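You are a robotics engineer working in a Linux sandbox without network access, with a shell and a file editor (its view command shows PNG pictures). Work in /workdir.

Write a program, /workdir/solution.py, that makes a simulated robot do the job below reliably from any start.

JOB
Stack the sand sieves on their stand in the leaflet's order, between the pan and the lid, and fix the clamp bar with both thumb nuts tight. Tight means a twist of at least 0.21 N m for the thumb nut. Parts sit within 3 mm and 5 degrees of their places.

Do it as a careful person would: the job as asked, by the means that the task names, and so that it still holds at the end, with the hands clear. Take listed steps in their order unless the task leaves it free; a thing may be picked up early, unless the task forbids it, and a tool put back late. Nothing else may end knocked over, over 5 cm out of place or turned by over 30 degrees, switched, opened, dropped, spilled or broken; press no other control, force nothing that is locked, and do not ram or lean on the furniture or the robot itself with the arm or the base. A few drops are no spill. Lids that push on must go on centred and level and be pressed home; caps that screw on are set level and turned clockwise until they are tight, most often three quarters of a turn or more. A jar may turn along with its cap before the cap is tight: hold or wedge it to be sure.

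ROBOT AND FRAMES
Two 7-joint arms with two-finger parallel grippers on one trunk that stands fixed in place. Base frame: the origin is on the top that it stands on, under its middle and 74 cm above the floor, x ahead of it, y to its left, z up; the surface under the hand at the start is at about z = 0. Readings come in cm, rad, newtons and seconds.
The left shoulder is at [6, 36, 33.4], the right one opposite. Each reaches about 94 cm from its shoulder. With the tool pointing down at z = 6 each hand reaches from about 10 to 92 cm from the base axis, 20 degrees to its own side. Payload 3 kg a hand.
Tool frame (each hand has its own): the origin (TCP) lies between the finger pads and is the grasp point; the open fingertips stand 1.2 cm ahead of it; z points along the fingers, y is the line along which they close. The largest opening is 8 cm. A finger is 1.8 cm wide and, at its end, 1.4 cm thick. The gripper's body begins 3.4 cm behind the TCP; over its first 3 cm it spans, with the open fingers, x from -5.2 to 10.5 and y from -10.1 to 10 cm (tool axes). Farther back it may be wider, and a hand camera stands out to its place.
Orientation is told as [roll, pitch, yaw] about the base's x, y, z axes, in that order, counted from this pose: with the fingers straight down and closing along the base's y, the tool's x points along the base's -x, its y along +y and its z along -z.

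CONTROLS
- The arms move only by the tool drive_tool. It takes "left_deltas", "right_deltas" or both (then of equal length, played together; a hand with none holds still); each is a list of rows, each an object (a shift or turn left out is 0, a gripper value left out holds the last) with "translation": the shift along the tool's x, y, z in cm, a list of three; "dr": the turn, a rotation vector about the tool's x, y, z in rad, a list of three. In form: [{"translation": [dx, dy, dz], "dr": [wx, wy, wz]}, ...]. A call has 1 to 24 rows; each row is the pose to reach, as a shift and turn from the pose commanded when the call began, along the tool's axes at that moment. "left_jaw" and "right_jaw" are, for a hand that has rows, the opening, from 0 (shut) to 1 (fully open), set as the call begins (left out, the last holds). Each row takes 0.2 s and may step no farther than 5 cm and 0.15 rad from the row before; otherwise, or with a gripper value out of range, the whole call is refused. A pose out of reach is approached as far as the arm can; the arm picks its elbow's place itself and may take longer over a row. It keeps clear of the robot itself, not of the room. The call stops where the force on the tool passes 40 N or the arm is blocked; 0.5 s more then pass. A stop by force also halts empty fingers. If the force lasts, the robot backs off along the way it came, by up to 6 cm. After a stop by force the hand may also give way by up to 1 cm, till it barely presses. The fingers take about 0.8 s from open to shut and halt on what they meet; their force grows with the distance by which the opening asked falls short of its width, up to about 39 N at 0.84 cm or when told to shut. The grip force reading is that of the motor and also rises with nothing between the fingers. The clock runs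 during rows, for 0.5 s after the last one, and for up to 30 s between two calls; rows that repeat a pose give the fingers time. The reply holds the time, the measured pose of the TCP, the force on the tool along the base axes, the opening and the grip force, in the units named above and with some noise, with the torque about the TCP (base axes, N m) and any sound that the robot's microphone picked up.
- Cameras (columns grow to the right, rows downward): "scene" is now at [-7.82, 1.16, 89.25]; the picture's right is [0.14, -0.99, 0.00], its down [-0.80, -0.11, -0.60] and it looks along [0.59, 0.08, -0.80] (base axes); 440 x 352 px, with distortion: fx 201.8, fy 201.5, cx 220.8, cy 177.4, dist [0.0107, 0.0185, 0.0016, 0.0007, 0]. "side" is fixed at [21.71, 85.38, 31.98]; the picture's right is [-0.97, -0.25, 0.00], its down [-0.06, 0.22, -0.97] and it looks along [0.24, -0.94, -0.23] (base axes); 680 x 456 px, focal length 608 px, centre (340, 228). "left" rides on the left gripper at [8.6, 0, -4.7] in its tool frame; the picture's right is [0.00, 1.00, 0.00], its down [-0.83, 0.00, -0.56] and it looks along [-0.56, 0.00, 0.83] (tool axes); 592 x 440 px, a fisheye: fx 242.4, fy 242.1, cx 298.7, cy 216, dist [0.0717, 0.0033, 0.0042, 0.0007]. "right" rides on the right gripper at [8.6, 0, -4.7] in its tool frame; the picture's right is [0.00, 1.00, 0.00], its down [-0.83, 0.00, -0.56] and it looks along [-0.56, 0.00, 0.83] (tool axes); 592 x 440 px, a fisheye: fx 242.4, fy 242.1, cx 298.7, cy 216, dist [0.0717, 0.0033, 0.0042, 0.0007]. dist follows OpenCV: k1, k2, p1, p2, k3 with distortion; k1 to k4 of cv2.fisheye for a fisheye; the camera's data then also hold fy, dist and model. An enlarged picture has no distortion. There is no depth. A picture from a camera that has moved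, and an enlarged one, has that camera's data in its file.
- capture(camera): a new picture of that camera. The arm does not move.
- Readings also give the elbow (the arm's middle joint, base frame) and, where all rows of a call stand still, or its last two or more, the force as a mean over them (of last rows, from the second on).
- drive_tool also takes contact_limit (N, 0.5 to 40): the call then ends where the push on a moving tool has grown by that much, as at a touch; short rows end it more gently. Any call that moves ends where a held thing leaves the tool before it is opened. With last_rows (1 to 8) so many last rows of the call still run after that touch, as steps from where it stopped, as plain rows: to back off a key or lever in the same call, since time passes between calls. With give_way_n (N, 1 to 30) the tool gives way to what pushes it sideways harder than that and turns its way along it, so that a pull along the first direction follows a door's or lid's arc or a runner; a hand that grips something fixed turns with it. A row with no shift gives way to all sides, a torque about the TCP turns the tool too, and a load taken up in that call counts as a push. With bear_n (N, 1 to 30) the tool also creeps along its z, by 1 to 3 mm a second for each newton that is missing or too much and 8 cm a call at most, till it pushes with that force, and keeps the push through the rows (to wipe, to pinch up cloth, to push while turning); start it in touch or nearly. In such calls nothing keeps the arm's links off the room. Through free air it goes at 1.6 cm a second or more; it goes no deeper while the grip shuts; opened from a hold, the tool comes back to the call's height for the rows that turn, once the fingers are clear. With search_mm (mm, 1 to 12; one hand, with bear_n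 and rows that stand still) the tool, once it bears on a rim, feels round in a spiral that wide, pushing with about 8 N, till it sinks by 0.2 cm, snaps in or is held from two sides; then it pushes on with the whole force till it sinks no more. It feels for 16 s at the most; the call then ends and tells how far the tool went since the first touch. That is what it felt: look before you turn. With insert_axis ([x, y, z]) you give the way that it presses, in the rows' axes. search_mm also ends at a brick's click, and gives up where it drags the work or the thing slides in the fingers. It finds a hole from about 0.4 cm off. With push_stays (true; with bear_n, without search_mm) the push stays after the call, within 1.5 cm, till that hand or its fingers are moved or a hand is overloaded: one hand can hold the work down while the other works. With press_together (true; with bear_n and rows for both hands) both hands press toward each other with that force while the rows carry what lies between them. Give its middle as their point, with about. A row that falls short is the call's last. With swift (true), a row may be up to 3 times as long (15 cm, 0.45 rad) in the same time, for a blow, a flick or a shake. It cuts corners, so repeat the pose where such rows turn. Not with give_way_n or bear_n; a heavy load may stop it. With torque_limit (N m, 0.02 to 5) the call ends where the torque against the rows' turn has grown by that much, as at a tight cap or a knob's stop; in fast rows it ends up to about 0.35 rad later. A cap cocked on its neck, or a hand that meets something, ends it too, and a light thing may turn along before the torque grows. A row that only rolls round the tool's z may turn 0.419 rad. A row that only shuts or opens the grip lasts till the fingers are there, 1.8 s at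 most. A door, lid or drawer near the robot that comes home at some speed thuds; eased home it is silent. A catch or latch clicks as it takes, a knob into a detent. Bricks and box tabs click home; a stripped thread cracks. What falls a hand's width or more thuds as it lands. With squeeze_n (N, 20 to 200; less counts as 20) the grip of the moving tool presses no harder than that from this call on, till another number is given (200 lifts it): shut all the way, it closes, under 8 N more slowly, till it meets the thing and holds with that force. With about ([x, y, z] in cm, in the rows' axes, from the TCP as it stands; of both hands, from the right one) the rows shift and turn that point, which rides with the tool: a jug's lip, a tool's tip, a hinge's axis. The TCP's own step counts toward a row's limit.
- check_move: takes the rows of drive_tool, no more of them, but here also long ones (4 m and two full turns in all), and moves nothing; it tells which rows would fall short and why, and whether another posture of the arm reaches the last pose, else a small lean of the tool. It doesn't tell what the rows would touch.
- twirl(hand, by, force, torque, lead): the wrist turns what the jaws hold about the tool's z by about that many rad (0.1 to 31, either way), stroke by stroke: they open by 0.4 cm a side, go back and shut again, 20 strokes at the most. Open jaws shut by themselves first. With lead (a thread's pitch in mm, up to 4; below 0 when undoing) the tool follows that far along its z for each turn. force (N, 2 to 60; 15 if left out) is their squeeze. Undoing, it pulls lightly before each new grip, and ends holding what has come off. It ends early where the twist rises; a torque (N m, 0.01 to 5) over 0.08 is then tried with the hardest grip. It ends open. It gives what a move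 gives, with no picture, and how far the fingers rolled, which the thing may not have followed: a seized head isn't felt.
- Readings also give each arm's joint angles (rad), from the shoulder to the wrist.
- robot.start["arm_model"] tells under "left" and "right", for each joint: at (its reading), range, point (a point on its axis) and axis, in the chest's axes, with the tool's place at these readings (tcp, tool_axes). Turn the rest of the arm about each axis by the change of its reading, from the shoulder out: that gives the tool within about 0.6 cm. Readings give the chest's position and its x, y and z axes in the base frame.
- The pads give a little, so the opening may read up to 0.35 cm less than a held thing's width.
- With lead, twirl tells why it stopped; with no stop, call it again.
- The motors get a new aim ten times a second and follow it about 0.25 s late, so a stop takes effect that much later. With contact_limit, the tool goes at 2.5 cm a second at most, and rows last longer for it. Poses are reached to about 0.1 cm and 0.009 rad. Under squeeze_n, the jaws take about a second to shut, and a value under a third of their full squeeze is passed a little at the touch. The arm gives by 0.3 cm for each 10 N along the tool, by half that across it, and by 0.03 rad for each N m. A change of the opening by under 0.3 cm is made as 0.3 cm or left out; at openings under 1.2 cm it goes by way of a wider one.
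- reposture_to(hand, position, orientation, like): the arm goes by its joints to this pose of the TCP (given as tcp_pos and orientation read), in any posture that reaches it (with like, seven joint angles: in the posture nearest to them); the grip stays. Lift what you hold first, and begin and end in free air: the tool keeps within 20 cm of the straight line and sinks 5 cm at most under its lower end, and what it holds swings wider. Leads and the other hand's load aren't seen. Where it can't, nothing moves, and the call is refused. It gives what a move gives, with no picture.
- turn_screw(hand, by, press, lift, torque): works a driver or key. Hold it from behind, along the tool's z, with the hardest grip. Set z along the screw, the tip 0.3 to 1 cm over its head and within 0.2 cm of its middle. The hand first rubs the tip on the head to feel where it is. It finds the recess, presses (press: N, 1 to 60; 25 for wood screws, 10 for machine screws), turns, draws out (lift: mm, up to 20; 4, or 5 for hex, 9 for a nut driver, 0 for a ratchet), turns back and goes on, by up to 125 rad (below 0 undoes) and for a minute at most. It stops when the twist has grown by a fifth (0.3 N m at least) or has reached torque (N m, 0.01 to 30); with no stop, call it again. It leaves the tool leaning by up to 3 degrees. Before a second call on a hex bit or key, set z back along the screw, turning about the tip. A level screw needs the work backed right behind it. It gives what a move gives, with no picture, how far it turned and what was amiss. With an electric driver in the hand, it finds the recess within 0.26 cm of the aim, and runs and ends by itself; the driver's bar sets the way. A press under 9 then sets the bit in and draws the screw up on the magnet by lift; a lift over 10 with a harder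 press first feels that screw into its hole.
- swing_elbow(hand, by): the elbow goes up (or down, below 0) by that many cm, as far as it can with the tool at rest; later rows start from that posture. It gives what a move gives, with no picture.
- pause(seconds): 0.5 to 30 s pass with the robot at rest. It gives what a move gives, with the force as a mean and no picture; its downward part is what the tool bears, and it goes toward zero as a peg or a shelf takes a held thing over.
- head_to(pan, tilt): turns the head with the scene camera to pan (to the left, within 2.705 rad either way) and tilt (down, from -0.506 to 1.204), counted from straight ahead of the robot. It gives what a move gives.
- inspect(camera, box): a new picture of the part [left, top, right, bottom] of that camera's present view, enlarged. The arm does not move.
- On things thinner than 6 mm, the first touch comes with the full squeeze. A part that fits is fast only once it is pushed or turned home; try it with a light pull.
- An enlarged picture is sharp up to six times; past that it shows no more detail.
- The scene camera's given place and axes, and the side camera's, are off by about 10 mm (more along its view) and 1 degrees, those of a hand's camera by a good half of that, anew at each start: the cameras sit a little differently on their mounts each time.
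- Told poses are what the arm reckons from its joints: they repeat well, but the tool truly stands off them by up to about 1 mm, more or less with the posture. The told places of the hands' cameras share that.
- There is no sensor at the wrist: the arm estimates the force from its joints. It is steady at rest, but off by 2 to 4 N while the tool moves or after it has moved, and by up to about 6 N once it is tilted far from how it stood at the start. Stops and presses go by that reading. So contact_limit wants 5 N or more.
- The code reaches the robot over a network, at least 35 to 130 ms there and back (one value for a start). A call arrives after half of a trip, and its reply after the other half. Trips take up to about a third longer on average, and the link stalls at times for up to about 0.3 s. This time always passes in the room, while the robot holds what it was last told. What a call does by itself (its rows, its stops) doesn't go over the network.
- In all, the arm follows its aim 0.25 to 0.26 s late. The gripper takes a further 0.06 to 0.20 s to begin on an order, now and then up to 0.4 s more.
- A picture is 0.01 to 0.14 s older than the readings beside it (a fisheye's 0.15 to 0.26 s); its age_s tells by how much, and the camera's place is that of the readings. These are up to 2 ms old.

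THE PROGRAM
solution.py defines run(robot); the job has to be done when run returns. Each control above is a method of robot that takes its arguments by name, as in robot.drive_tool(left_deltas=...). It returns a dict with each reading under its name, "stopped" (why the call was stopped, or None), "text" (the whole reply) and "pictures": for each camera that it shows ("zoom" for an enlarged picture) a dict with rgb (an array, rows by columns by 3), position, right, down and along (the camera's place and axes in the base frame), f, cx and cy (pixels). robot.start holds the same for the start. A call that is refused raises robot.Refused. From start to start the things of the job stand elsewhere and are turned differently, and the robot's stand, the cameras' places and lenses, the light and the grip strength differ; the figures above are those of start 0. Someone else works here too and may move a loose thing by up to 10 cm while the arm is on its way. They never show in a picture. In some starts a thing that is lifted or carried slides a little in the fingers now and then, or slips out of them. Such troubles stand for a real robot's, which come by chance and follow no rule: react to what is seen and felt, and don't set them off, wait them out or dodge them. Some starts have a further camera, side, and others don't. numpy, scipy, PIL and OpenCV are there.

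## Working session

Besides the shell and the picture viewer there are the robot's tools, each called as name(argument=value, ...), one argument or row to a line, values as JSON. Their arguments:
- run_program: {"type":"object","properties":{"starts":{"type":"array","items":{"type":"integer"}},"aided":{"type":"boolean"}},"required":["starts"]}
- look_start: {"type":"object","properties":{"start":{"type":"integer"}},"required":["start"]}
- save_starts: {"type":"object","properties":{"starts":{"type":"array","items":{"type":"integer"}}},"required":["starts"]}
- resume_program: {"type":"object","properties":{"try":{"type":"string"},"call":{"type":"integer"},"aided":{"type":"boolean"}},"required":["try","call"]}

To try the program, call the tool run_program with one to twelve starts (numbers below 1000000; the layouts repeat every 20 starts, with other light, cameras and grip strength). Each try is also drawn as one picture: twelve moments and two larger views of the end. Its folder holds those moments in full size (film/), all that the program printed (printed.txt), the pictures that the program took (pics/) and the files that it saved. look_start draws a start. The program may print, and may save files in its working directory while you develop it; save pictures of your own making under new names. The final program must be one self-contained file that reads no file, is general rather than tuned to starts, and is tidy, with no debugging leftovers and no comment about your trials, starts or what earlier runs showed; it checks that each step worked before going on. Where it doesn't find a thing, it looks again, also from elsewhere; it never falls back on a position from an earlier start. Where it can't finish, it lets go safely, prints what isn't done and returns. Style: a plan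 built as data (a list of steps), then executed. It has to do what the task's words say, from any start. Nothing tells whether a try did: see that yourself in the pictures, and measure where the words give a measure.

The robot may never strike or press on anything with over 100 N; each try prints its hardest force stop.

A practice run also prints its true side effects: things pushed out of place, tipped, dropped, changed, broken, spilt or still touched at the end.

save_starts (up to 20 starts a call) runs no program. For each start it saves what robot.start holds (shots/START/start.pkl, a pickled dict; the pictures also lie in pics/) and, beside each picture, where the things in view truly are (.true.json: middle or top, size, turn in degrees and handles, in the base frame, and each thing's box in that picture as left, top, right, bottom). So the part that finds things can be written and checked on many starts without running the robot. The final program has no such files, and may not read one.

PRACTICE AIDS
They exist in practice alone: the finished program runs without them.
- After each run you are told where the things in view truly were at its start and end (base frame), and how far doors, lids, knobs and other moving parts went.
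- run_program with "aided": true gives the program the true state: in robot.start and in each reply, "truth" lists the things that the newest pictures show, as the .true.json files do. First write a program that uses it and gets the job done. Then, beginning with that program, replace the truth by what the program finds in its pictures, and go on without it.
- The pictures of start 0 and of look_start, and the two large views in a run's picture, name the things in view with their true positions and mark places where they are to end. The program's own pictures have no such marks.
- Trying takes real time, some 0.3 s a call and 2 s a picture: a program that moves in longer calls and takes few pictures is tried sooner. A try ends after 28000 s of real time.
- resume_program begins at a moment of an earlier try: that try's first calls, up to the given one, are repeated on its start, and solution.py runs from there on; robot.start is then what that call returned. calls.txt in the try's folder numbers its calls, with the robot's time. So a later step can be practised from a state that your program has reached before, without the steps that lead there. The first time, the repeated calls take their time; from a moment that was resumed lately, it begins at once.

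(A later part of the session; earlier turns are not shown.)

```bash
cd /workdir && ls && wc -l src/*.py && cat dev/build.sh && cat src/a_base.py src/b_kit.py
```

```text
__pycache__
dev
pics
runs
shots
solution.py
src
start0
view
   88 src/a_base.py
   94 src/b_kit.py
  355 src/c_vision.py
  189 src/d_motion.py
  157 src/e_arm.py
  572 src/f_job.py
   51 src/g_plan.py
 1506 total
#!/bin/bash
cd /workdir; cat src/*.py "$@" > solution.py; python3 -m py_compile solution.py && wc -l solution.py
"""Stacks the sand sieves in the leaflet's order and clamps them with the bar and both thumb nuts.

Lengths are in cm, angles in rad and forces in N. Poses are 4 x 4 matrices in the base frame.
A part's own frame has its origin in the middle of its top, with z up.
"""
from contextlib import suppress
from dataclasses import dataclass, replace
from itertools import product

import cv2
import numpy as np
from scipy.spatial.transform import Rotation

# ---------------------------------------------------------------- poses

UP = np.array([0.0, 0.0, 1.0])
FINGERS_DOWN = np.diag([-1.0, 1.0, -1.0])


class Trouble(Exception):
    """A step did not work out; the text tells what was seen or felt."""


class NoRoute(Trouble):
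    """An arm can't get to a posture."""


def unit(vector):
    return np.asarray(vector, float) / np.linalg.norm(vector)


def wrap(angle, period=2 * np.pi):
    return (angle + period / 2) % period - period / 2


def turn(rotation_vector):
    return cv2.Rodrigues(np.asarray(rotation_vector, float))[0]


def turn_between(first, second):
    """The rotation vector from one pose to another, in the first one's axes."""
    return Rotation.from_matrix(first[:3, :3].T @ second[:3, :3]).as_rotvec()


def pose(position=(0, 0, 0), axes=np.eye(3)):
    matrix = np.eye(4)
    matrix[:3, :3], matrix[:3, 3] = axes, position
    return matrix


def level(position, yaw=0.0):
    return pose(position, turn(UP * yaw))


def downward(position, heading):
    """The tool pointing down, with its camera standing out towards the heading."""
    return pose(position, turn(UP * (heading + np.pi)) @ FINGERS_DOWN)


def shifted(matrix, shift):
    return pose(matrix[:3, 3] + shift, matrix[:3, :3])


def at_height(matrix, z):
    return shifted(matrix, UP * (z - matrix[2, 3]))


def carry(matrix, points):
    return np.asarray(points, float) @ matrix[:3, :3].T + matrix[:3, 3]


def yaw_of(matrix):
    return np.arctan2(matrix[1, 0], matrix[0, 0])


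def tilt_of(matrix):
    return np.arccos(min(1.0, abs(matrix[2, 2])))


def apart(first, second):
    """The horizontal distance between two poses."""
    return np.linalg.norm(first[:2, 3] - second[:2, 3])


def bearing(angle):
    return np.array([np.cos(angle), np.sin(angle), 0.0])


# ---------------------------------------------------------------- the kit

ROD_OFFSET, ROD_RADIUS, ROD_SHOULDER, STUD_TOP = 6.0, 0.7, 16.8, 19.2
STAND_TOP = 2.0
THREAD_PITCH = 0.125
LEAFLET_HALF, LEAFLET_TOP, LEAFLET_LEAN = 21.0, 26.5, np.radians(30)
LEAFLET_SIEVE_CELLS = [(5, 23.0), (15, 23.0), (-15, 14.2), (-5, 14.2), (5, 14.2)]
LABEL_HALF_ANGLE = 0.47
HUES = {"red": 0, "yellow": 48, "green": 138, "blue": 224, "purple": 274}
GREY = (0.33, 0.34, 0.33)


def circle(radius, z=0.0, x=0.0, count=48, bright=1, on_wall=False):
    """Edge points as rows of place, outward normal, contrast and whether they show from outside only.

    The contrast is 1 where it is brighter within and -1 where it is darker; it lies between where that varies.
    """
    outward = np.array([bearing(a) for a in np.arange(count) * 2 * np.pi / count])
    return np.c_[outward * radius + [x, 0, z], outward, np.tile([bright, on_wall], (count, 1))]


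def oblong(half_x, y_low, y_high, z=0.0, bright=1):
    long_sides = [[x, y, z, 0, side, 0, bright, 0] for x in np.linspace(-half_x, half_x, 26)[1:-1]
                  for y, side in ((y_low, -1), (y_high, 1))]
    ends = [[side * half_x, y, z, side, 0, 0, bright, 0] for y in np.linspace(y_low, y_high, 8)[1:-1]
            for side in (-1, 1)]
    return np.array(long_sides + ends, float)


def drum(radius, top, bottom, bevel=0.06):
    """The outer edges of a bevelled cylinder, as they show from close by."""
    return np.vstack([circle(radius - bevel, top, bright=0), circle(radius, top - bevel, bright=0, on_wall=True),
                      circle(radius, bottom + bevel, bright=0, on_wall=True)])


def rim(outer, inner, z=0.0):
    return np.vstack([circle(outer, z), circle(inner, z, bright=-1)])


RING = rim(3.2, 2.8, 2.68)
STAND_EDGES = np.vstack([RING, oblong(4.5, -4.6, -3.4, STAND_TOP)]
                        + [circle(0.9, 2.4, side * ROD_OFFSET, 24) for side in (-1, 1)])
STUD_EDGES = circle(0.3, count=32, bright=0)


@dataclass(eq=False)
class Kind:
    name: str
    edges: np.ndarray           # by which it is found
    fine_edges: np.ndarray      # by which it is measured
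    tint: tuple                 # weights of red, green and blue under which the edges stand out
    lying_top: float            # the height of its top as it lies on a board
    rise: float                 # what it adds to the stack's height
    radius: float
    grip_width: float
    grip_depth: float           # of the TCP under the part's top
    colour: str = None
    half_length: float = 0.0    # of the middle line of a long part

    def spheres(self):
        return [(x, 0, 0.3, max(self.radius, 1.5)) for x in {-self.half_length, 0, self.half_length}]


def cup(name, tint, lying_top, wall, rise, grip_depth, colour=None):
    fine_edges = np.vstack([drum(2.75, 0, -wall), circle(2.42, bright=-1)])
    return Kind(name, rim(2.72, 2.42), fine_edges, tint, lying_top, rise, 2.75, 5.5, grip_depth, colour)


SIEVE_TINTS = {"blue": (-0.45, -0.05, 0.9), "green": (-0.5, 0.9, -0.1), "yellow": (0.5, 0.55, -0.75),
               "purple": (0.3, -0.65, 0.75), "red": (0.95, -0.35, -0.3)}
SIEVES = {colour: cup(f"{colour} sieve", tint, 3.5, 2.0, 2.0, 0.45, colour)
          for colour, tint in SIEVE_TINTS.items()}
PAN = cup("pan", GREY, 3.3, 2.4, 2.45, 0.2)
LID = Kind("lid", np.vstack([circle(2.72, -1.88, count=72, bright=0.7), circle(0.985, -0.22, count=24, bright=-1)]),
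           np.vstack([drum(2.75, -1.8, -2.2), circle(0.9, -0.03, bright=-1)]), GREY, 3.7, 2.2, 2.75, 2.0, 0.2)
BAR_EDGES = np.vstack([oblong(7.58, -1.18, 1.18, bright=0)]
                      + [circle(0.48, 0, side * ROD_OFFSET, 28, -1) for side in (-1, 1)])
BAR = Kind("clamp bar", BAR_EDGES, BAR_EDGES, GREY, 2.9, 1.3, 1.2, 2.4, 0.1, half_length=6.6)
NUT = Kind("thumb nut", np.vstack([circle(1.44, count=40), circle(0.43, count=20, bright=-1)]),
           np.vstack([drum(1.44, 0, -1.03, 0.05), circle(0.43, bright=-1)]), (0.7, 0.3, -0.7), 2.5, 1.6, 1.45, 2.85, 0.0, "yellow")


@dataclass(eq=False)
class Part:
    kind: Kind
    pose: np.ndarray
    label_seen: bool = False    # then the pose's y axis passes through a sieve's labels
    in_hand: np.ndarray = None  # its pose in the tool's frame while it is held

    def outline(self):
        """Points along its middle line; the part lies within its radius of them."""
        return carry(self.pose, [[x, 0, 0] for x in np.linspace(-1, 1, 9) * self.kind.half_length])
```

```bash
cd /workdir && cat src/c_vision.py
```

```text
# ---------------------------------------------------------------- seeing

DISTINCT = 3.5
WIDE_REACHES, FINE_REACHES = (0.5, 0.35, 0.25, 0.15, 0.1, 0.08), (0.12, 0.08, 0.06, 0.06)


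class View:
    """A picture with its camera. The mount corrects the camera's told place (3) and axes (3)."""

    def __init__(self, picture, mount=np.zeros(6)):
        left, _, right = np.linalg.svd(np.array([picture["right"], picture["down"], picture["along"]]).T)
        self.told = pose(picture["position"], left @ right)
        self.focal = np.array([picture["f"], picture.get("fy", picture["f"])])
        self.centre = np.array([picture["cx"], picture["cy"]])
        self.fisheye = picture["dist"] if picture.get("model") == "fisheye" else None
        self.image = cv2.GaussianBlur(picture["rgb"].astype(np.float32), (0, 0), 0.7)
        self.size = np.array(self.image.shape[1::-1])
        self.camera = None
        self.remount(mount)

    def remount(self, mount):
        self.camera = self.told @ pose(mount[:3], turn(mount[3:]))
        return self

    def project(self, points):
        ray = (points - self.camera[:3, 3]) @ self.camera[:3, :3]
        if self.fisheye is None:
            return ray[..., :2] / np.maximum(ray[..., 2:], 0.1) * self.focal + self.centre
        side = np.hypot(ray[..., 0], ray[..., 1]) + 1e-9
        angle = np.arctan2(side, ray[..., 2])
        bent = angle * np.polyval([*self.fisheye[::-1], 1], angle ** 2)
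        return ray[..., :2] * (bent / side)[..., None] * self.focal + self.centre

    def shows(self, pixels, border=3):
        inside = np.all((pixels > border) & (pixels < self.size - border), -1)
        if self.fisheye is not None:
            inside &= np.linalg.norm((pixels - self.centre) / self.focal, axis=-1) < 1.15
        return inside

    def sample(self, pixels):
        pixels = np.atleast_2d(np.clip(pixels, -9, 9999) - 0.5).astype(np.float32)
        grid = pixels if pixels.ndim == 3 else pixels[None]
        colours = cv2.remap(self.image, grid, None, cv2.INTER_LINEAR, borderMode=cv2.BORDER_REPLICATE)
        return colours.reshape(*pixels.shape[:-1], 3)

    def colours(self, points):
        return self.sample(self.project(points))

    def from_above(self, middle, half, z, cell):
        """The level plane at z as a picture (x down the rows, y along them), and what of it is in view."""
        steps = np.arange(-round(half / cell), round(half / cell) + 1) * cell
        x, y = np.meshgrid(middle[0] + steps, middle[1] + steps, indexing="ij")
        pixels = self.project(np.dstack([x, y, np.full_like(x, z)]))
        return self.sample(pixels), self.shows(pixels), np.dstack([x, y])


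def hue_and_saturation(colours):
    hsv = cv2.cvtColor(np.float32(colours).reshape(1, -1, 3) / 255, cv2.COLOR_RGB2HSV)
    return hsv[0, :, 0].reshape(np.shape(colours)[:-1]), hsv[0, :, 1].reshape(np.shape(colours)[:-1])


def hue_shares(colours, vivid):
    """For each of the named hues, the share of the colours that are vivid and nearest to it."""
    hue, saturation = hue_and_saturation(colours)
    nearest = np.argmin([np.abs(wrap(hue - named, 360)) for named in HUES.values()], 0)
    return {name: np.mean((nearest == number) & (saturation > vivid)) for number, name in enumerate(HUES)}


def hiding(posts):
    """A test for which points a view can't see for upright cylinders, each given as (x, y, radius, bottom, top)."""
    def hidden(view, points):
        sight = view.camera[:3, 3] - points
        behind = np.zeros(len(points), bool)
        for x, y, radius, bottom, top in posts:
            nearest = np.sum(([x, y] - points[:, :2]) * sight[:, :2], 1) / np.sum(sight[:, :2] ** 2, 1)
            low, high = (np.clip((z - points[:, 2]) / sight[:, 2], 0, 1) for z in (bottom, top))
            passing = points[:, :2] + np.clip(nearest, low, high)[:, None] * sight[:, :2]
            behind |= (np.linalg.norm(passing - [x, y], axis=1) < radius) & (high > 0)
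        return behind

    return hidden


class EdgeTrace:
    """The edges that a picture shows within reach of where a model expects them."""

    def __init__(self, view, edges, place, tint, reach, hidden=None):
        points, normals = carry(place, edges[:, :3]), edges[:, 3:6] @ place[:3, :3].T
        pixels = view.project(points)
        along = view.project(points + 0.01 * np.cross(place[:3, 2], normals)) - pixels
        across = np.c_[along[:, 1], -along[:, 0]] / (np.linalg.norm(along, axis=1)[:, None] + 1e-12)
        across *= np.sign(np.sum((view.project(points + 0.01 * normals) - pixels) * across, 1))[:, None]
        self.scale = np.median(np.linalg.norm(along, axis=1)) / 0.01
        span = int(np.clip(reach * self.scale, 2, 60))
        offsets = np.arange(-max(span, 14) - 1.5, max(span, 14) + 1.6, 0.5)
        colours = view.sample(pixels[:, None] + offsets[None, :, None] * across[:, None])
        profile, change, offsets = colours @ np.float32(tint), colours[:, :-2] - colours[:, 2:], offsets[1:-1]
        drop = np.where(np.abs(edges[:, [6]]) < 1, np.abs(change).max(2), change @ np.float32(tint) * edges[:, [6]])
        peaks = (drop[:, 1:-1] >= drop[:, :-2]) & (drop[:, 1:-1] > drop[:, 2:]) & (np.abs(offsets[1:-1]) <= span + 0.5)
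        best = np.argmax(peaks * drop[:, 1:-1] * np.exp(-(offsets[1:-1] / span) ** 2), 1) + 1
        before, peak, after = (drop[np.arange(len(best)), best + k] for k in (-1, 0, 1))
        between = np.clip(0.5 * (before - after) / np.minimum(before - 2 * peak + after, -1e-6), -1, 1)
        facing = (np.sum(normals * (view.camera[:3, 3] - points), 1) > 0) | (edges[:, 7] == 0)
        expected = facing & view.shows(pixels, span) & (True if hidden is None else ~hidden(view, points))
        found = expected & (peak > 0.8 + 0.015 * np.abs(profile).mean(1)) & peaks.any(1) & (np.abs(offsets[best]) <= span + 1)
        self.wanted = max(expected.sum(), 0.5 * facing.sum())
        self.distinct = (peak > DISTINCT * np.median(np.abs(drop), 1))[found]
        self.view, self.points, self.across = view, edges[found, :3], across[found]
        self.pixels = (pixels + (offsets[best] + between / 2)[:, None] * across)[found]

    def misses(self, place):
        """How far the model's edges lie off the picture's, in pixels."""
        return np.sum((self.view.project(carry(place, self.points)) - self.pixels) * self.across, 1)

    def agreement(self, place):
        """The share of the model's edges that lie on edges which stand out from the grain round them."""
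        return np.sum(self.distinct & (np.abs(self.misses(place)) < max(0.7, 0.035 * self.scale))) / self.wanted


def settle(misses, values, spread, tolerance):
    """Robust least squares, drawn to zero values with the given spreads."""
    for _ in range(4):
        now = misses(values)
        slopes = np.array([(misses(values + 1e-5 * e) - now) / 1e-5 for e in np.eye(len(values))]).T
        weights = 1 / (tolerance ** 2 + now ** 2)
        normal = slopes.T @ (slopes * weights[:, None]) + np.diag(spread ** -2.0)
        values = values - np.linalg.solve(normal, slopes.T @ (weights * now) + values / spread ** 2)
    return values


def nudged(place, change):
    return pose(place[:3, 3] + change[:3], turn(change[3:]) @ place[:3, :3])


def fit(view, edges, tint, guess, spread, reaches, hidden=None, axes=np.eye(3)):
    """The pose at which the edges match the view, and the share of them that does.

    spread tells how far the pose may differ from the guess, along and about the axes.
    """
    def moved(change):
        return nudged(guess, np.r_[axes @ change[:3], axes @ change[3:]])

    spread, change = np.maximum(spread, 1e-5), np.zeros(6)
    for reach in reaches:
        trace = EdgeTrace(view, edges, moved(change), tint, reach, hidden)
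        change = settle(lambda c: trace.misses(moved(c)), change, spread, max(0.5, 0.2 * reach * trace.scale))
    return moved(change), trace.agreement(moved(change))


def spot(view, edges, tint, middle, half, z, yaws=(0.0,), count=1, cell=0.1):
    """The best matches of a level model with its origin at z, in a square: (score, pose), best first."""
    edges = edges[edges[:, 6] != 0]
    margin = int(np.linalg.norm(edges[:, :2], axis=1).max() / cell) + 2
    scores = 0
    for height in np.unique(edges[:, 2]):
        colours, shown, places = view.from_above(middle, half + margin * cell, z + height, cell)
        shade = cv2.GaussianBlur(colours @ np.float32(tint), (0, 0), 0.8)
        slopes = np.array(np.gradient(shade))
        slopes *= shown / (np.hypot(*slopes) + 0.7 + 0.025 * colours.mean(2))
        layer = []
        for yaw in yaws:
            rows, turned = edges[edges[:, 2] == height], turn(UP * yaw)[:2, :2].T
            kernel = np.zeros((2 * margin + 1, 2 * margin + 1, 2), np.float32)
            cells = np.round(rows[:, :2] @ turned / cell).astype(int) + margin
            np.add.at(kernel, tuple(cells.T), -rows[:, [6]] * rows[:, 3:5] @ turned)
            layer.append(sum(cv2.filter2D(np.float32(slopes[k]), -1, kernel[..., k]) for k in (0, 1)))
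        scores = scores + np.array(layer)[:, margin:-margin, margin:-margin] / len(edges)
    best, places = scores.max(0), places[margin:-margin, margin:-margin]
    matches = []
    for _ in range(count):
        i, j = np.unravel_index(best.argmax(), best.shape)
        matches.append((best[i, j], level([*places[i, j], z], yaws[scores[:, i, j].argmax()])))
        best[np.linalg.norm(places - places[i, j], axis=2) < 2.0] = -1
    return matches


def looks_like(view, kind, place, vivid=0.3):
    """Whether the colours at a pose are those of this kind of part. Glare may pale a level face, so walls count too."""
    def colours(*rings):
        return view.colours(carry(place, np.vstack([circle(*ring)[:, :3] for ring in rings])))

    def median(*ring):
        return np.median(colours(ring), 0)

    if kind is BAR:
        face = np.median(view.colours(carry(place, oblong(5, -0.6, 0.6)[:, :3])), 0)
        return np.ptp(face) < 12 + 0.15 * face.max() and face.max() < 170
    if kind is LID:
        disc = median(2.3, -1.85)
        return hue_and_saturation(disc)[1] < 0.25 and median(0.5, -0.3).mean() < 0.65 * disc.mean()
    if kind is PAN:
        return (hue_and_saturation(median(2.57))[1] < 0.25 and median(0.5).mean() > 0.4 * median(2.57).mean()
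                and not any(looks_like(view, sieve, place) for sieve in SIEVES.values()))
    rings = [(0.95, -0.3)] if kind is NUT else [(2.57, -0.3), (2.42, -0.9), (2.75, -0.9)]
    return hue_shares(colours(*rings), vivid)[kind.colour] > 0.3


def candidates(view, kind, middle, half, z, count):
    """Poses in a square where a part of this kind may lie, the likeliest first."""
    yaws = np.radians(np.arange(0, 180, 2)) if kind is BAR else (0.0,)
    matches = spot(view, kind.edges, kind.tint, middle, half, z, yaws, count, 0.1 if half < 8 else 0.15)
    return [place for score, place in matches if score > 0.12]


def hiding_part(kind, place, posts):
    knob = [(*place[:2, 3], 0.85, place[2, 3] - 2, place[2, 3] - 0.5)] if kind is LID else []
    return hiding([*posts, *knob])


def find_part(view, kind, guess, half, posts=()):
    """The pose of a part that lies within so many cm of the guess, or None."""
    spread = np.array([0.5, 0.5, 0.5, 0.04, 0.04, 0.05 if kind is BAR else 0])
    guesses = [guess]
    for place in candidates(view, kind, guess[:2, 3], half, guess[2, 3], 3):
        yaw = wrap(yaw_of(place) - yaw_of(guess), np.pi) if kind is BAR else 0
        guesses.append(level(place[:3, 3], yaw_of(guess) + yaw))
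    fits = [fit(view, kind.edges, kind.tint, place, spread, WIDE_REACHES, hiding_part(kind, place, posts))
            for place in guesses]
    fits = [(place, agreement) for place, agreement in fits if agreement > 0.5 and looks_like(view, kind, place)]
    if not fits:
        return None
    place = max(fits, key=lambda match: match[1])[0]
    finer, agreement = fit(view, kind.fine_edges, kind.tint, place, spread, FINE_REACHES, hiding_part(kind, place, posts))
    return finer if agreement > 0.7 else place


def find_held(view, kind, tool, in_hand, posts):
    """The pose of a part between the pads, where it may have slid or swivelled, or None."""
    spread = np.array([0.5, 0.1, 0.5, 0.003, 0.1, 0.01 if kind is BAR else 0])

    def match(x, z, pitch, reaches):
        guess = tool @ pose([x, 0, z], turn([0, pitch, 0])) @ in_hand
        return fit(view, kind.fine_edges, kind.tint, guess, spread, reaches, hiding_part(kind, guess, posts), tool[:3, :3])

    place, agreement = match(0, 0, 0, FINE_REACHES)
    if agreement < 0.7:
        slides = product((-0.6, -0.3, 0, 0.3, 0.6), (0, 0.3, 0.6, 0.9), (-0.15, 0, 0.15))
        place, agreement = max((match(*slide, (0.25, *FINE_REACHES)) for slide in slides), key=lambda m: m[1])
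    return place if agreement > 0.6 else None


def rod_posts(stand):
    return [(*carry(stand, [side * ROD_OFFSET, 0, 0])[:2], ROD_RADIUS + 0.08, 0, STUD_TOP) for side in (-1, 1)]


def fit_stand(view, guess, posts, rise, reaches):
    return fit(view, STAND_EDGES, GREY, guess, np.array([0.5, 0.5, rise, 0, 0, 0.05]), reaches,
               hiding([*posts, *rod_posts(guess)]))


def find_stand(view, middle, half, stack_top=0.0):
    """The stand's pose (x along its rods) and the share of its edges that match."""
    best = (None, 0.0)
    for _, ring in spot(view, RING[:48] if stack_top else RING, GREY, middle, half, 0.0, count=4, cell=0.12):
        scores, yaws = [], np.radians(np.arange(0, 360, 2))
        for yaw in yaws:
            sides = [view.colours(carry(level(ring[:3, 3], yaw), STAND_EDGES[:, :3] + k * STAND_EDGES[:, 3:6] * STAND_EDGES[:, [6]]))
                     for k in (-0.15, 0.15)]
            scores.append(np.tanh(np.log((sides[0].sum(1) + 9) / (sides[1].sum(1) + 9))).mean())
        guess = level(ring[:3, 3], yaws[np.argmax(scores)])
        stack = [(*ring[:2, 3], 2.8, 0, stack_top)] if stack_top else []
        best = max(best, fit_stand(view, guess, stack, 0.5, (0.35, 0.25, 0.15, 0.1)), key=lambda m: m[1])
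    return best


def find_stud(view, guess):
    """The middle of a stud's top near the guess and at its height, or None."""
    steps = np.arange(-4, 5) * 0.15
    fits = [fit(view, STUD_EDGES, GREY, level(guess + [x, y, 0]), np.array([0.3, 0.3, 0, 0, 0, 0]), FINE_REACHES)
            for x, y in product(steps, steps)]
    place, agreement = max(fits, key=lambda match: match[1])
    return place[:3, 3] if agreement > 0.82 else None


def crossing(sightings, height):
    """The point nearest to lines of sight, each given as (camera, point), that lies at about that height."""
    normal, pull = np.diag([0, 0, 0.02]), UP * 0.02 * height
    for camera, point in sightings:
        across = np.eye(3) - np.outer(unit(point - camera), unit(point - camera))
        normal, pull = normal + across, pull + across @ point
    return np.linalg.solve(normal, pull)


def label_heading(view, place):
    """Where a sieve's two labels face (to within a half turn), and whether an end of one was in view."""
    towards = view.camera[:3, 3] - place[:3, 3]
    facing = np.arctan2(towards[1], towards[0])
    angles = facing + np.radians(np.arange(-56, 56.1, 0.5))
    wall = np.array([[place[:3, 3] + 2.76 * bearing(a) - UP * depth for a in angles]
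                     for depth in np.linspace(0.6, 1.3, 8)])
    paper = 1 - np.percentile(hue_and_saturation(view.colours(wall))[1], 25, axis=0)
    steps = np.convolve(paper, np.r_[np.ones(7), 0, -np.ones(7)] / 7, "valid")
    headings = np.radians(np.arange(0, 180, 0.5))
    scores = sum(-side * np.interp(wrap(headings + side * LABEL_HALF_ANGLE - facing, np.pi), angles[7:-7] - facing,
                                   steps, 0, 0) for side in (-1, 1))
    seen = scores.max() > 0.25 and np.hypot(*towards[:2]) > PAN.radius + 0.2 * towards[2]
    return (headings[scores.argmax()] if seen else facing + np.pi / 2), seen


def warmth(colours):
    """High for the table's wood, low for paper and walls."""
    return (colours[..., 0] - colours[..., 2]) / (colours.sum(-1) + 30)


def table_reach(view, outward, least):
    """How far the table reaches in a direction, told by where its colour ends; the least where that doesn't show."""
    out, along = np.meshgrid(np.arange(least - 1, 100, 0.5), np.arange(-20, 20.1, 1), indexing="ij")
    sideways = np.cross(UP, outward)
    pixels = view.project(out[..., None] * outward + (along + view.camera[:3, 3] @ sideways)[..., None] * sideways)
    warm, shown = warmth(view.sample(pixels)), view.shows(pixels)
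    steps = np.sort((warm[:-4] - warm[4:]) * (shown[:-4] & shown[4:]), 1)[:, 13:].mean(1)
    return out[2 + steps.argmax(), 0] if steps.max() > 0.03 else least


def find_leaflet(view):
    """The middle of the leaflet's lower edge, with x pointing behind it, and how it stands out from the table."""
    cell, reach = 0.25, 100
    colours, shown, places = view.from_above((55, 0), 55, 0.2, cell)
    paper, wood = np.percentile(warmth(colours)[shown], [25, 90])
    warm = np.float32(np.clip((warmth(colours) - paper) / (wood - paper), 0, 1))
    x, y = (np.mgrid[-reach:reach + 1, -reach:reach + 1] * cell)

    def mean(image, region):
        return cv2.filter2D(image, -1, np.float32(region / region.sum()), borderType=cv2.BORDER_CONSTANT)

    best = (None, -1.0)
    for yaw in np.radians(np.arange(-30, 30.1, 1)):
        behind, aside = x * np.cos(yaw) + y * np.sin(yaw), y * np.cos(yaw) - x * np.sin(yaw)
        strip, within = np.abs(behind - 0.4) < 0.4, np.abs(aside) < LEAFLET_HALF
        ends = [mean(warm, strip & (np.abs(side * aside - LEAFLET_HALF - 1) < 1))
                - mean(warm, strip & (np.abs(side * aside - LEAFLET_HALF + 1) < 1)) for side in (-1, 1)]
        front = mean(warm, within & (np.abs(behind + 0.4) < 0.4)) - mean(warm, within & strip)
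        scores = (3 * np.min([front, *ends], 0) + front + sum(ends)) / 6 * (mean(np.float32(shown), strip) > 0.99)
        if scores.max() > best[1]:
            best = (level([*places[np.unravel_index(scores.argmax(), scores.shape)], 0], yaw), scores.max())
    return best


def on_leaflet(leaflet, to_right, upward):
    return carry(leaflet, np.stack([upward * np.sin(LEAFLET_LEAN), -to_right, upward * np.cos(LEAFLET_LEAN)], -1))


def read_leaflet(view, leaflet):
    """The sieves' colours in the order of the leaflet's steps, or None where they can't be made out."""
    page = view.colours(on_leaflet(leaflet, *np.mgrid[-17:17:0.5, 12:25:0.5])).reshape(-1, 3)
    paper = np.median(page[page.sum(1) > np.median(page.sum(1))], 0)
    order, patch = [], np.mgrid[-2:2.01:0.1, -1.6:1.61:0.1]
    for to_right, upward in LEAFLET_SIEVE_CELLS:
        drawing = view.colours(on_leaflet(leaflet, to_right + patch[0], upward + patch[1]))
        shares = hue_shares(drawing * paper.mean() / paper, 0.3)
        order.append(max(shares, key=shares.get))
        if shares[order[-1]] < max(0.12, 0.6 * sum(shares.values())):
            return None
    return order if len(set(order)) == len(SIEVES) else None
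```

```bash
cd /workdir && cat src/d_motion.py src/e_arm.py
```

```text
# ---------------------------------------------------------------- planning the arms' moves

HAND_SPHERES = np.array([(0, y, -6.5, 3.0) for y in (-7.2, -3.6, 0, 3.6, 7.2)]
                        + [(8.6, 0, -5.4, 2.2), (5.5, 0, -6.0, 2.2), (-3.2, 0, -7.0, 2.0), (0, 0, -12.5, 4.8),
                           (0, -4.2, -0.3, 1.5), (0, 4.2, -0.3, 1.5)])
COLUMN_RADIUS, COLUMN_TOP, MAST_RADIUS = 10.0, 30.0, 8.0


def turns(axis, angles):
    """The rotation matrices about one axis by an array of angles."""
    skew, angles = np.cross(np.eye(3), axis), np.asarray(angles)[..., None, None]
    return np.eye(3) + np.sin(angles) * skew + (1 - np.cos(angles)) * (skew @ skew)


def angle_about(axis, start, end):
    along = (start @ axis) * (end @ axis)
    return np.arctan2(np.cross(start, end) @ axis, np.sum(start * end, -1) - along)


def two_turns(outer, inner, start, end):
    """The two pairs of angles about crossing axes that take start to end; NaN where there are none."""
    cosine, normal = outer @ inner, np.cross(outer, inner)
    u = (end @ outer - cosine * (start @ inner)) / (1 - cosine ** 2)
    v = (start @ inner - cosine * (end @ outer)) / (1 - cosine ** 2)
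    rest = (np.sum(start * start, -1) - u * u - v * v - 2 * u * v * cosine) / (normal @ normal)
    rest = np.sqrt(np.where(rest >= 0, rest, np.nan))
    halfway = [u[:, None] * outer + v[:, None] * inner + side * rest[:, None] * normal for side in (1, -1)]
    return [(angle_about(outer, middle, end), angle_about(inner, start, middle)) for middle in halfway]


class Chain:
    """The joints of an arm. Its methods take arrays of postures, seven angles each."""

    def __init__(self, model, chest):
        self.rest = np.array(model["at"])
        self.low, self.high = np.array(model["range"]).T
        self.points = carry(chest, model["point"])
        self.axes = np.array([unit(chest[:3, :3] @ axis) for axis in model["axis"]])
        self.rest_tool = chest @ pose(model["tcp"], np.array(model["tool_axes"]).T)
        self.shoulder, self.elbow, self.wrist = self.points[[0, 3, 4]]
        forearm = self.axes[4] * (self.axes[4] @ (self.elbow - self.wrist))
        self.arm_spheres = [(2, (self.shoulder + self.points[2]) / 2, 7.5), (2, self.points[2], 7.0),
                            *[(2, self.elbow + side * 5.5 * self.axes[3], 6.0) for side in (-1, 1)],
                            *[(3, self.wrist + share * forearm, 7.0) for share in (1, 0.66, 0.33, 0)],
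                            *[(4, self.wrist + side * 7.5 * self.axes[5], 5.0) for side in (-1, 1)],
                            (6, carry(self.rest_tool, [0, 0, -21]), 5.5)]

    def links(self, joints):
        """How each link has moved from where it was at rest."""
        moved = [np.eye(4)]
        for k in range(7):
            step = np.zeros((*np.shape(joints)[:-1], 4, 4))
            step[..., :3, :3], step[..., 3, 3] = turns(self.axes[k], joints[..., k] - self.rest[k]), 1
            step[..., :3, 3] = self.points[k] - step[..., :3, :3] @ self.points[k]
            moved.append(moved[-1] @ step)
        return moved[1:]

    def tool(self, joints):
        return self.links(joints)[6] @ self.rest_tool

    def spheres(self, joints, load=()):
        """Centres and radii of spheres that fill the arm, the hand and its load."""
        links = self.links(joints)
        spheres = self.arm_spheres + [(6, carry(self.rest_tool, s[:3]), s[3]) for s in [*HAND_SPHERES, *load]]
        centres = [links[k][..., :3, :3] @ centre + links[k][..., :3, 3] for k, centre, _ in spheres]
        return np.stack(centres, -2), np.array([radius for _, _, radius in spheres])

    def postures(self, target):
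        """Postures that put the tool at the target, over the whole range of the last joint."""
        axes, last = self.axes, np.arange(self.low[6], self.high[6], 0.02)
        moved = target @ np.linalg.inv(self.rest_tool)
        hand = moved[:3, :3] @ turns(axes[6], self.rest[6] - last)
        inward = self.shoulder - carry(moved, self.points[6]) - hand @ (self.wrist - self.points[6])
        lower, upper = self.wrist - self.elbow, self.shoulder - self.elbow
        cosine = (lower @ lower + upper @ upper - np.sum(inward ** 2, 1)) / np.sqrt(4 * (lower @ lower) * (upper @ upper))
        bend = angle_about(axes[3], lower, upper)
        fourth = bend - np.sign(bend) * np.arccos(np.where(np.abs(cosine) <= 1, cosine, np.nan))
        found = []
        for fifth, sixth in two_turns(axes[4], axes[5], np.einsum("nji,nj->ni", hand, inward),
                                      turns(axes[3], -fourth) @ upper - lower):
            upper_arm = hand @ turns(axes[5], -sixth) @ turns(axes[4], -fifth) @ turns(axes[3], -fourth)
            for first, second in two_turns(axes[0], axes[1], np.tile(axes[2], (len(last), 1)), upper_arm @ axes[2]):
                third = angle_about(axes[2], axes[1],
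                                    turns(axes[1], -second) @ turns(axes[0], -first) @ upper_arm @ axes[1])
                found.append(self.rest + np.c_[first, second, third, fourth, fifth, sixth, last - self.rest[6]])
        middle = (self.low + self.high) / 2
        found = middle + wrap(np.vstack(found) - middle)
        return found[self.margin(found) > 0]

    def margin(self, joints):
        return np.minimum(joints - self.low, self.high - joints).min(-1)

    def roll_room(self, joints):
        """How far the last joint can roll the tool clockwise."""
        return self.high[6] - joints[6] if self.axes[6] @ self.rest_tool[:3, 2] > 0 else joints[6] - self.low[6]


def gap_to_post(centres, middle, radius, top):
    aside, above = np.linalg.norm(centres[..., :2] - middle[:2], axis=-1) - radius, centres[..., 2] - top
    return np.where((aside > 0) & (above > 0), np.hypot(aside, above), np.maximum(aside, above))


@dataclass
class Room:
    """What an arm has to keep clear of. The floor stays high until the things on the table are known."""
    right: float
    left: float
    front: float
    floor: float = LEAFLET_TOP + 1
    stand: np.ndarray = None
    leaflet: np.ndarray = None
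    other_arm: tuple = None

    def clearance(self, chain, joints, load=()):
        centres, radii = chain.spheres(joints, load)
        own_column = gap_to_post(centres, chain.shoulder, COLUMN_RADIUS, COLUMN_TOP)
        own_column[..., :6] = own_column[..., 8:10] = np.inf
        gaps = [centres[..., 2] - self.floor, own_column + 1.0,
                gap_to_post(centres, np.zeros(2), MAST_RADIUS, 100),
                gap_to_post(centres, chain.shoulder * [1, -1, 1], COLUMN_RADIUS + 5, COLUMN_TOP + 12),
                centres[..., 1] - self.right, self.left - centres[..., 1], self.front - centres[..., 0]]
        if self.stand is not None:
            gaps += [gap_to_post(centres, carry(self.stand, [x, 0, 0]), radius, STUD_TOP)
                     for x, radius in ((-ROD_OFFSET, ROD_RADIUS), (0, PAN.radius), (ROD_OFFSET, ROD_RADIUS))]
        if self.leaflet is not None:
            behind, aside, up = np.moveaxis(carry(np.linalg.inv(self.leaflet), centres), -1, 0)
            front = up * np.sin(LEAFLET_LEAN) - behind * np.cos(LEAFLET_LEAN)
            faces = np.maximum(front, up - LEAFLET_TOP), np.abs(aside) - LEAFLET_HALF
            gaps.append(np.hypot(*np.maximum(faces, 0)) + np.minimum(np.maximum(*faces), 0))
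        if self.other_arm is not None:
            gaps += [np.linalg.norm(centres - centre, axis=-1) - radius - 1 for centre, radius in zip(*self.other_arm)]
        return (np.min(gaps, 0) - radii).min(-1)


def plan_posture(chain, room, start, way, load=()):
    """The best posture at the first pose of a way along which the tool is then driven, and its cost.

    Only the first pose has to keep above the floor; a way that ends on the stand may enter it.
    """
    first = joints = chain.postures(way[0])
    if not len(first):
        return None, np.inf
    ease = np.minimum((chain.margin(first) - 0.05) / 0.2, (room.clearance(chain, first, load) - 0.5) / 3)
    on_stand = room.stand is not None and apart(way[-1], room.stand) < ROD_OFFSET + 1
    close = replace(room, floor=-10, stand=None if on_stand else room.stand)
    for target in way[1:]:
        following = chain.postures(target)
        if not len(following):
            return None, np.inf
        change = np.abs(joints[:, None] - following).max(2)
        joints = following[change.argmin(1)]
        ease = np.min([ease, (chain.margin(joints) - 0.05) / 0.2, (close.clearance(chain, joints) - 0.5) / 3,
                       np.where(change.min(1) < 0.9, 1, -1)], 0)
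    awkward = first[:, :5] ** 2 @ [0.05, 0.15, 0.05, 0, 0.05]
    costs = np.where(ease > 0, 1 - np.sqrt(np.clip(ease, 0, 1)) + awkward + 0.03 * np.abs(first - start).sum(1), np.inf)
    return first[costs.argmin()], costs.min()


def plan_route(chain, room, start, goal, load, random):
    """Postures to pass through on a clear way from start to goal, or None."""
    ends = room.clearance(chain, np.array([start, goal]), load)
    shares = np.linspace(0, 1, 12)[:, None]
    wanted = np.interp(np.arange(36), [0, 6, 29, 35], [min(ends[0], 3), 3, 3, min(ends[1], 3)])

    def judge(vias):
        stops = np.concatenate([np.broadcast_to(start, vias[:, :1].shape), vias,
                                np.broadcast_to(goal, vias[:, :1].shape)], 1)
        path = np.concatenate([stops[:, [k]] * (1 - shares) + stops[:, [k + 1]] * shares for k in range(3)], 1)
        gaps, tool = room.clearance(chain, path, load), chain.tool(path)
        sunk = tool[:, [0, -1], 2, 3].min(1, keepdims=True) - tool[..., 2, 3]
        travel = np.linalg.norm(np.diff(tool[..., :3, 3], axis=1), axis=2).sum(1)
        costs = (np.sum(np.maximum(wanted - gaps, 0) ** 2 + np.maximum(sunk - 1, 0) ** 2, 1) + 0.03 * travel
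                 + 0.3 * np.sum(np.diff(stops, axis=1) ** 2, (1, 2)) + 2 * (1 + tool[..., 2, 2]).mean(1))
        return costs, (gaps - wanted).min(1), gaps.min(1)

    straight = np.linspace(start, goal, 4)[1:-1]
    if judge(straight[None])[1][0] > -0.7:
        return [goal]
    for first_spread in (0.3, 0.5, 0.8):
        middle, spread = straight, first_spread
        for _ in range(14):
            tries = np.clip(middle + spread * random.normal(size=(120, 2, 7)), chain.low + 0.07, chain.high - 0.07)
            best = tries[np.argsort(judge(tries)[0])[:16]]
            middle, spread = best.mean(0), 0.4 * spread + 0.7 * best.std(0)
        if judge(best[:1])[2][0] > min(ends.min() - 0.3, 1.5):
            return [*best[0], goal]
    return None


# ---------------------------------------------------------------- the arms


class Arm:
    """An arm with its hand camera. aim is the pose last commanded, tool the one last read."""

    def __init__(self, robot, side):
        start = robot.start
        self.robot, self.side, self.sign = robot, side, 1 if side == "left" else -1
        self.chain = Chain(start["arm_model"][side], pose(start["chest position"], np.array(start["chest axes"]).T))
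        self.read(start)
        self.aim, self.first_tool, self.lens = self.tool, self.tool, View(start["pictures"][side])
        self.mount = np.zeros(6)
        self.held = None
        self.way_out = []
        self.parked = self.at_rest = False

    def read(self, reply):
        def reading(name):
            return np.array(reply[f"{self.side}_{name}"])

        axes = Rotation.from_euler("xyz", reading("orientation")).as_matrix() @ FINGERS_DOWN
        self.tool, self.joints = pose(reading("tcp_pos"), axes), reading("joint angles")
        self.opening, self.force = float(reading("opening")), reading("force")
        return reply

    def rows_to(self, target, step=3.0):
        shift, twist = carry(np.linalg.inv(self.aim), target[:3, 3]), turn_between(self.aim, target)
        count = int(np.clip(np.ceil(max(np.linalg.norm(shift) / step, np.linalg.norm(twist) / 0.12)), 1, 24))
        return {f"{self.side}_deltas": [{"translation": (shift * k / count).tolist(), "dr": (twist * k / count).tolist()}
                                        for k in range(1, count + 1)]}

    def can_drive(self, target):
        return "fall short" not in self.robot.check_move(**self.rows_to(target))["text"]

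    def drive(self, target, step=3.0, **options):
        """Moves the tool straight to the target. Tells why it stopped early, if it did."""
        reply = self.read(self.robot.drive_tool(**self.rows_to(target, step), **options))
        self.parked = self.at_rest = False
        if "out of reach" in reply["text"] and np.linalg.norm((self.tool - target)[:3, 3]) > 0.3:
            self.aim = self.tool
            raise Trouble(f"the {self.side} arm fell short of {target[:3, 3].round(1)}")
        self.aim = self.tool if reply["stopped"] else target
        return reply["stopped"]

    def glide(self, target, limit=10):
        """Moves the tool straight to the target, where nothing should be in the way."""
        stopped = self.drive(target, **({"contact_limit": limit} if limit else {}))
        if stopped:
            raise Trouble(f"the {self.side} hand stopped at {self.tool[:3, 3].round(1)}: {stopped}")

    def wait(self, seconds=0.5):
        self.read(self.robot.pause(seconds=seconds))
        self.at_rest = True

    def set_jaws(self, width, rows=4):
        still = [{"translation": [0, 0, 0]}] * rows
        self.read(self.robot.drive_tool(**{f"{self.side}_deltas": still, f"{self.side}_jaw": min(width / 8, 1.0)}))

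    def grips(self, kind):
        return abs(self.opening - kind.grip_width + 0.1) < 0.45

    def press(self, force, roll=0.0, **options):
        """Bears down with that force, and rolls the tool clockwise as far as asked or as the wrist allows."""
        roll = min(roll, max(0.0, self.chain.roll_room(self.joints) - 0.15))
        rows = [{"dr": [0, 0, angle]} for angle in np.linspace(0, roll, 4 + int(roll / 0.3))[1:]]
        self.read(self.robot.drive_tool(**{f"{self.side}_deltas": rows}, bear_n=force, **options))
        self.aim, self.at_rest = self.tool, False

    def twirl(self, angle, torque):
        """Screws what is between the jaws; tells whether the twist rose to that torque."""
        reply = self.read(self.robot.twirl(hand=self.side, by=float(np.clip(angle, -30, 30)), torque=torque,
                                           lead=float(np.copysign(10 * THREAD_PITCH, angle))))
        self.aim, self.at_rest = self.tool, False
        return "rose to the torque" in (reply["stopped"] or "")

    def swing(self, joints, target=None, halvings=3):
        """Goes by the joints to a posture, in halves where the tool's path bows or the whole move is refused."""
        path = self.chain.tool(np.linspace(self.joints, joints, 9))[:, :3, 3]
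        bow = np.linalg.norm(path - np.linspace(path[0], path[-1], 9), axis=1).max()
        target = self.chain.tool(joints) if target is None else target
        orientation = Rotation.from_matrix(target[:3, :3] @ FINGERS_DOWN).as_euler("xyz")
        reply = None
        if bow < 12 and path[:, 2].min() > path[[0, -1], 2].min() - 3:
            with suppress(self.robot.Refused):
                reply = self.read(self.robot.reposture_to(hand=self.side, position=target[:3, 3].tolist(),
                                                          orientation=orientation.tolist(), like=joints.tolist()))
        if reply is None and not halvings:
            raise NoRoute(f"the {self.side} arm can't go by its joints to {target[:3, 3].round(1)}")
        if reply is None:
            self.swing((self.joints + joints) / 2, None, halvings - 1)
            return self.swing(joints, target, halvings - 1)
        self.parked = self.at_rest = False
        self.aim = self.tool if reply["stopped"] else target
        if reply["stopped"]:
            raise Trouble(f"the {self.side} arm stopped at {self.tool[:3, 3].round(1)}: {reply['stopped']}")

    def load(self):
        """Spheres in the tool's frame that fill the part that is held."""
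        return self.held.kind.spheres() if self.held else ()

    def posts(self):
        """The fingers, as upright cylinders that hide what is behind them."""
        tips = carry(self.tool, [[0, side * (self.opening / 2 + 0.9), 1.2] for side in (-1, 1)])
        return [(x, y, 1.2, z, z + 5) for x, y, z in tips]

    def look(self, middle=None, radius=None):
        """The camera's whole view, or an enlarged one of level circles round one or more points."""
        if not self.at_rest:
            self.wait()
        if middle is None:
            return View(self.robot.capture(camera=self.side)["pictures"][self.side], self.mount)
        outline = np.vstack([circle(radius, z, count=16)[:, :3] + point
                             for z in (-0.5, 0.5) for point in np.atleast_2d(middle)])
        pixels = self.lens.remount(self.mount).project(carry(self.first_tool @ np.linalg.inv(self.tool), outline))
        corner = np.clip(pixels.min(0), 0, self.lens.size - 40)
        box = [*corner, *np.clip(pixels.max(0), corner + 40, self.lens.size)]
        reply = self.robot.inspect(camera=self.side, box=[int(value) for value in box])
        return View(reply["pictures"]["zoom"], self.mount)


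def calibrate(sightings):
    """The camera's mount that makes views of the stand agree, the stand's pose and the share of edges that match.

    For each pose of the hand, sightings holds a list of (view, edges, the stand's pose as that view alone shows it).
    """
    first = at_height(sightings[0][0][2], 0)
    numbers, views, models, alone = zip(*[(number, *seen) for number, group in enumerate(sightings) for seen in group])

    def stand_at(values):
        return nudged(first, [*values[6:9], 0, 0, values[9]])

    def places(values):
        """The stand as each view should show it, given that the hand stands a little off its told poses."""
        for view in views:
            view.remount(values[:6])
        return [shifted(stand_at(values), values[10:].reshape(-1, 3)[number]) for number in numbers]

    def traces_at(poses):
        return [EdgeTrace(view, edges, place, GREY, 0.08, hiding(rod_posts(place)) if edges is STAND_EDGES else None)
                for view, edges, place in zip(views, models, poses)]

    def misses(values):
        return np.concatenate([trace.misses(place) / trace.scale for trace, place in zip(traces, places(values))])

    spread = np.array([0.8] * 3 + [0.02] * 3 + [3, 3, 0.03, 0.1] + [0.03] * 3 * len(sightings))
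    values, traces = np.zeros(len(spread)), traces_at(alone)
    for tolerance in (0.6, 0.1, 0.03):
        values = settle(misses, values, spread, tolerance)
    traces = traces_at(places(values))
    values = settle(misses, values, spread, 0.03)
    shares = [trace.agreement(place) for trace, place, edges in zip(traces, places(values), models) if edges is STAND_EDGES]
    say('  cal', values[:3], np.degrees(values[3:6]), stand_at(values)[:3, 3], values[10:], numbers,
        np.array([np.sqrt(np.mean((t.misses(p) / t.scale) ** 2)) for t, p in zip(traces, places(values))]))
    return values[:6], stand_at(values), min(shares)
```

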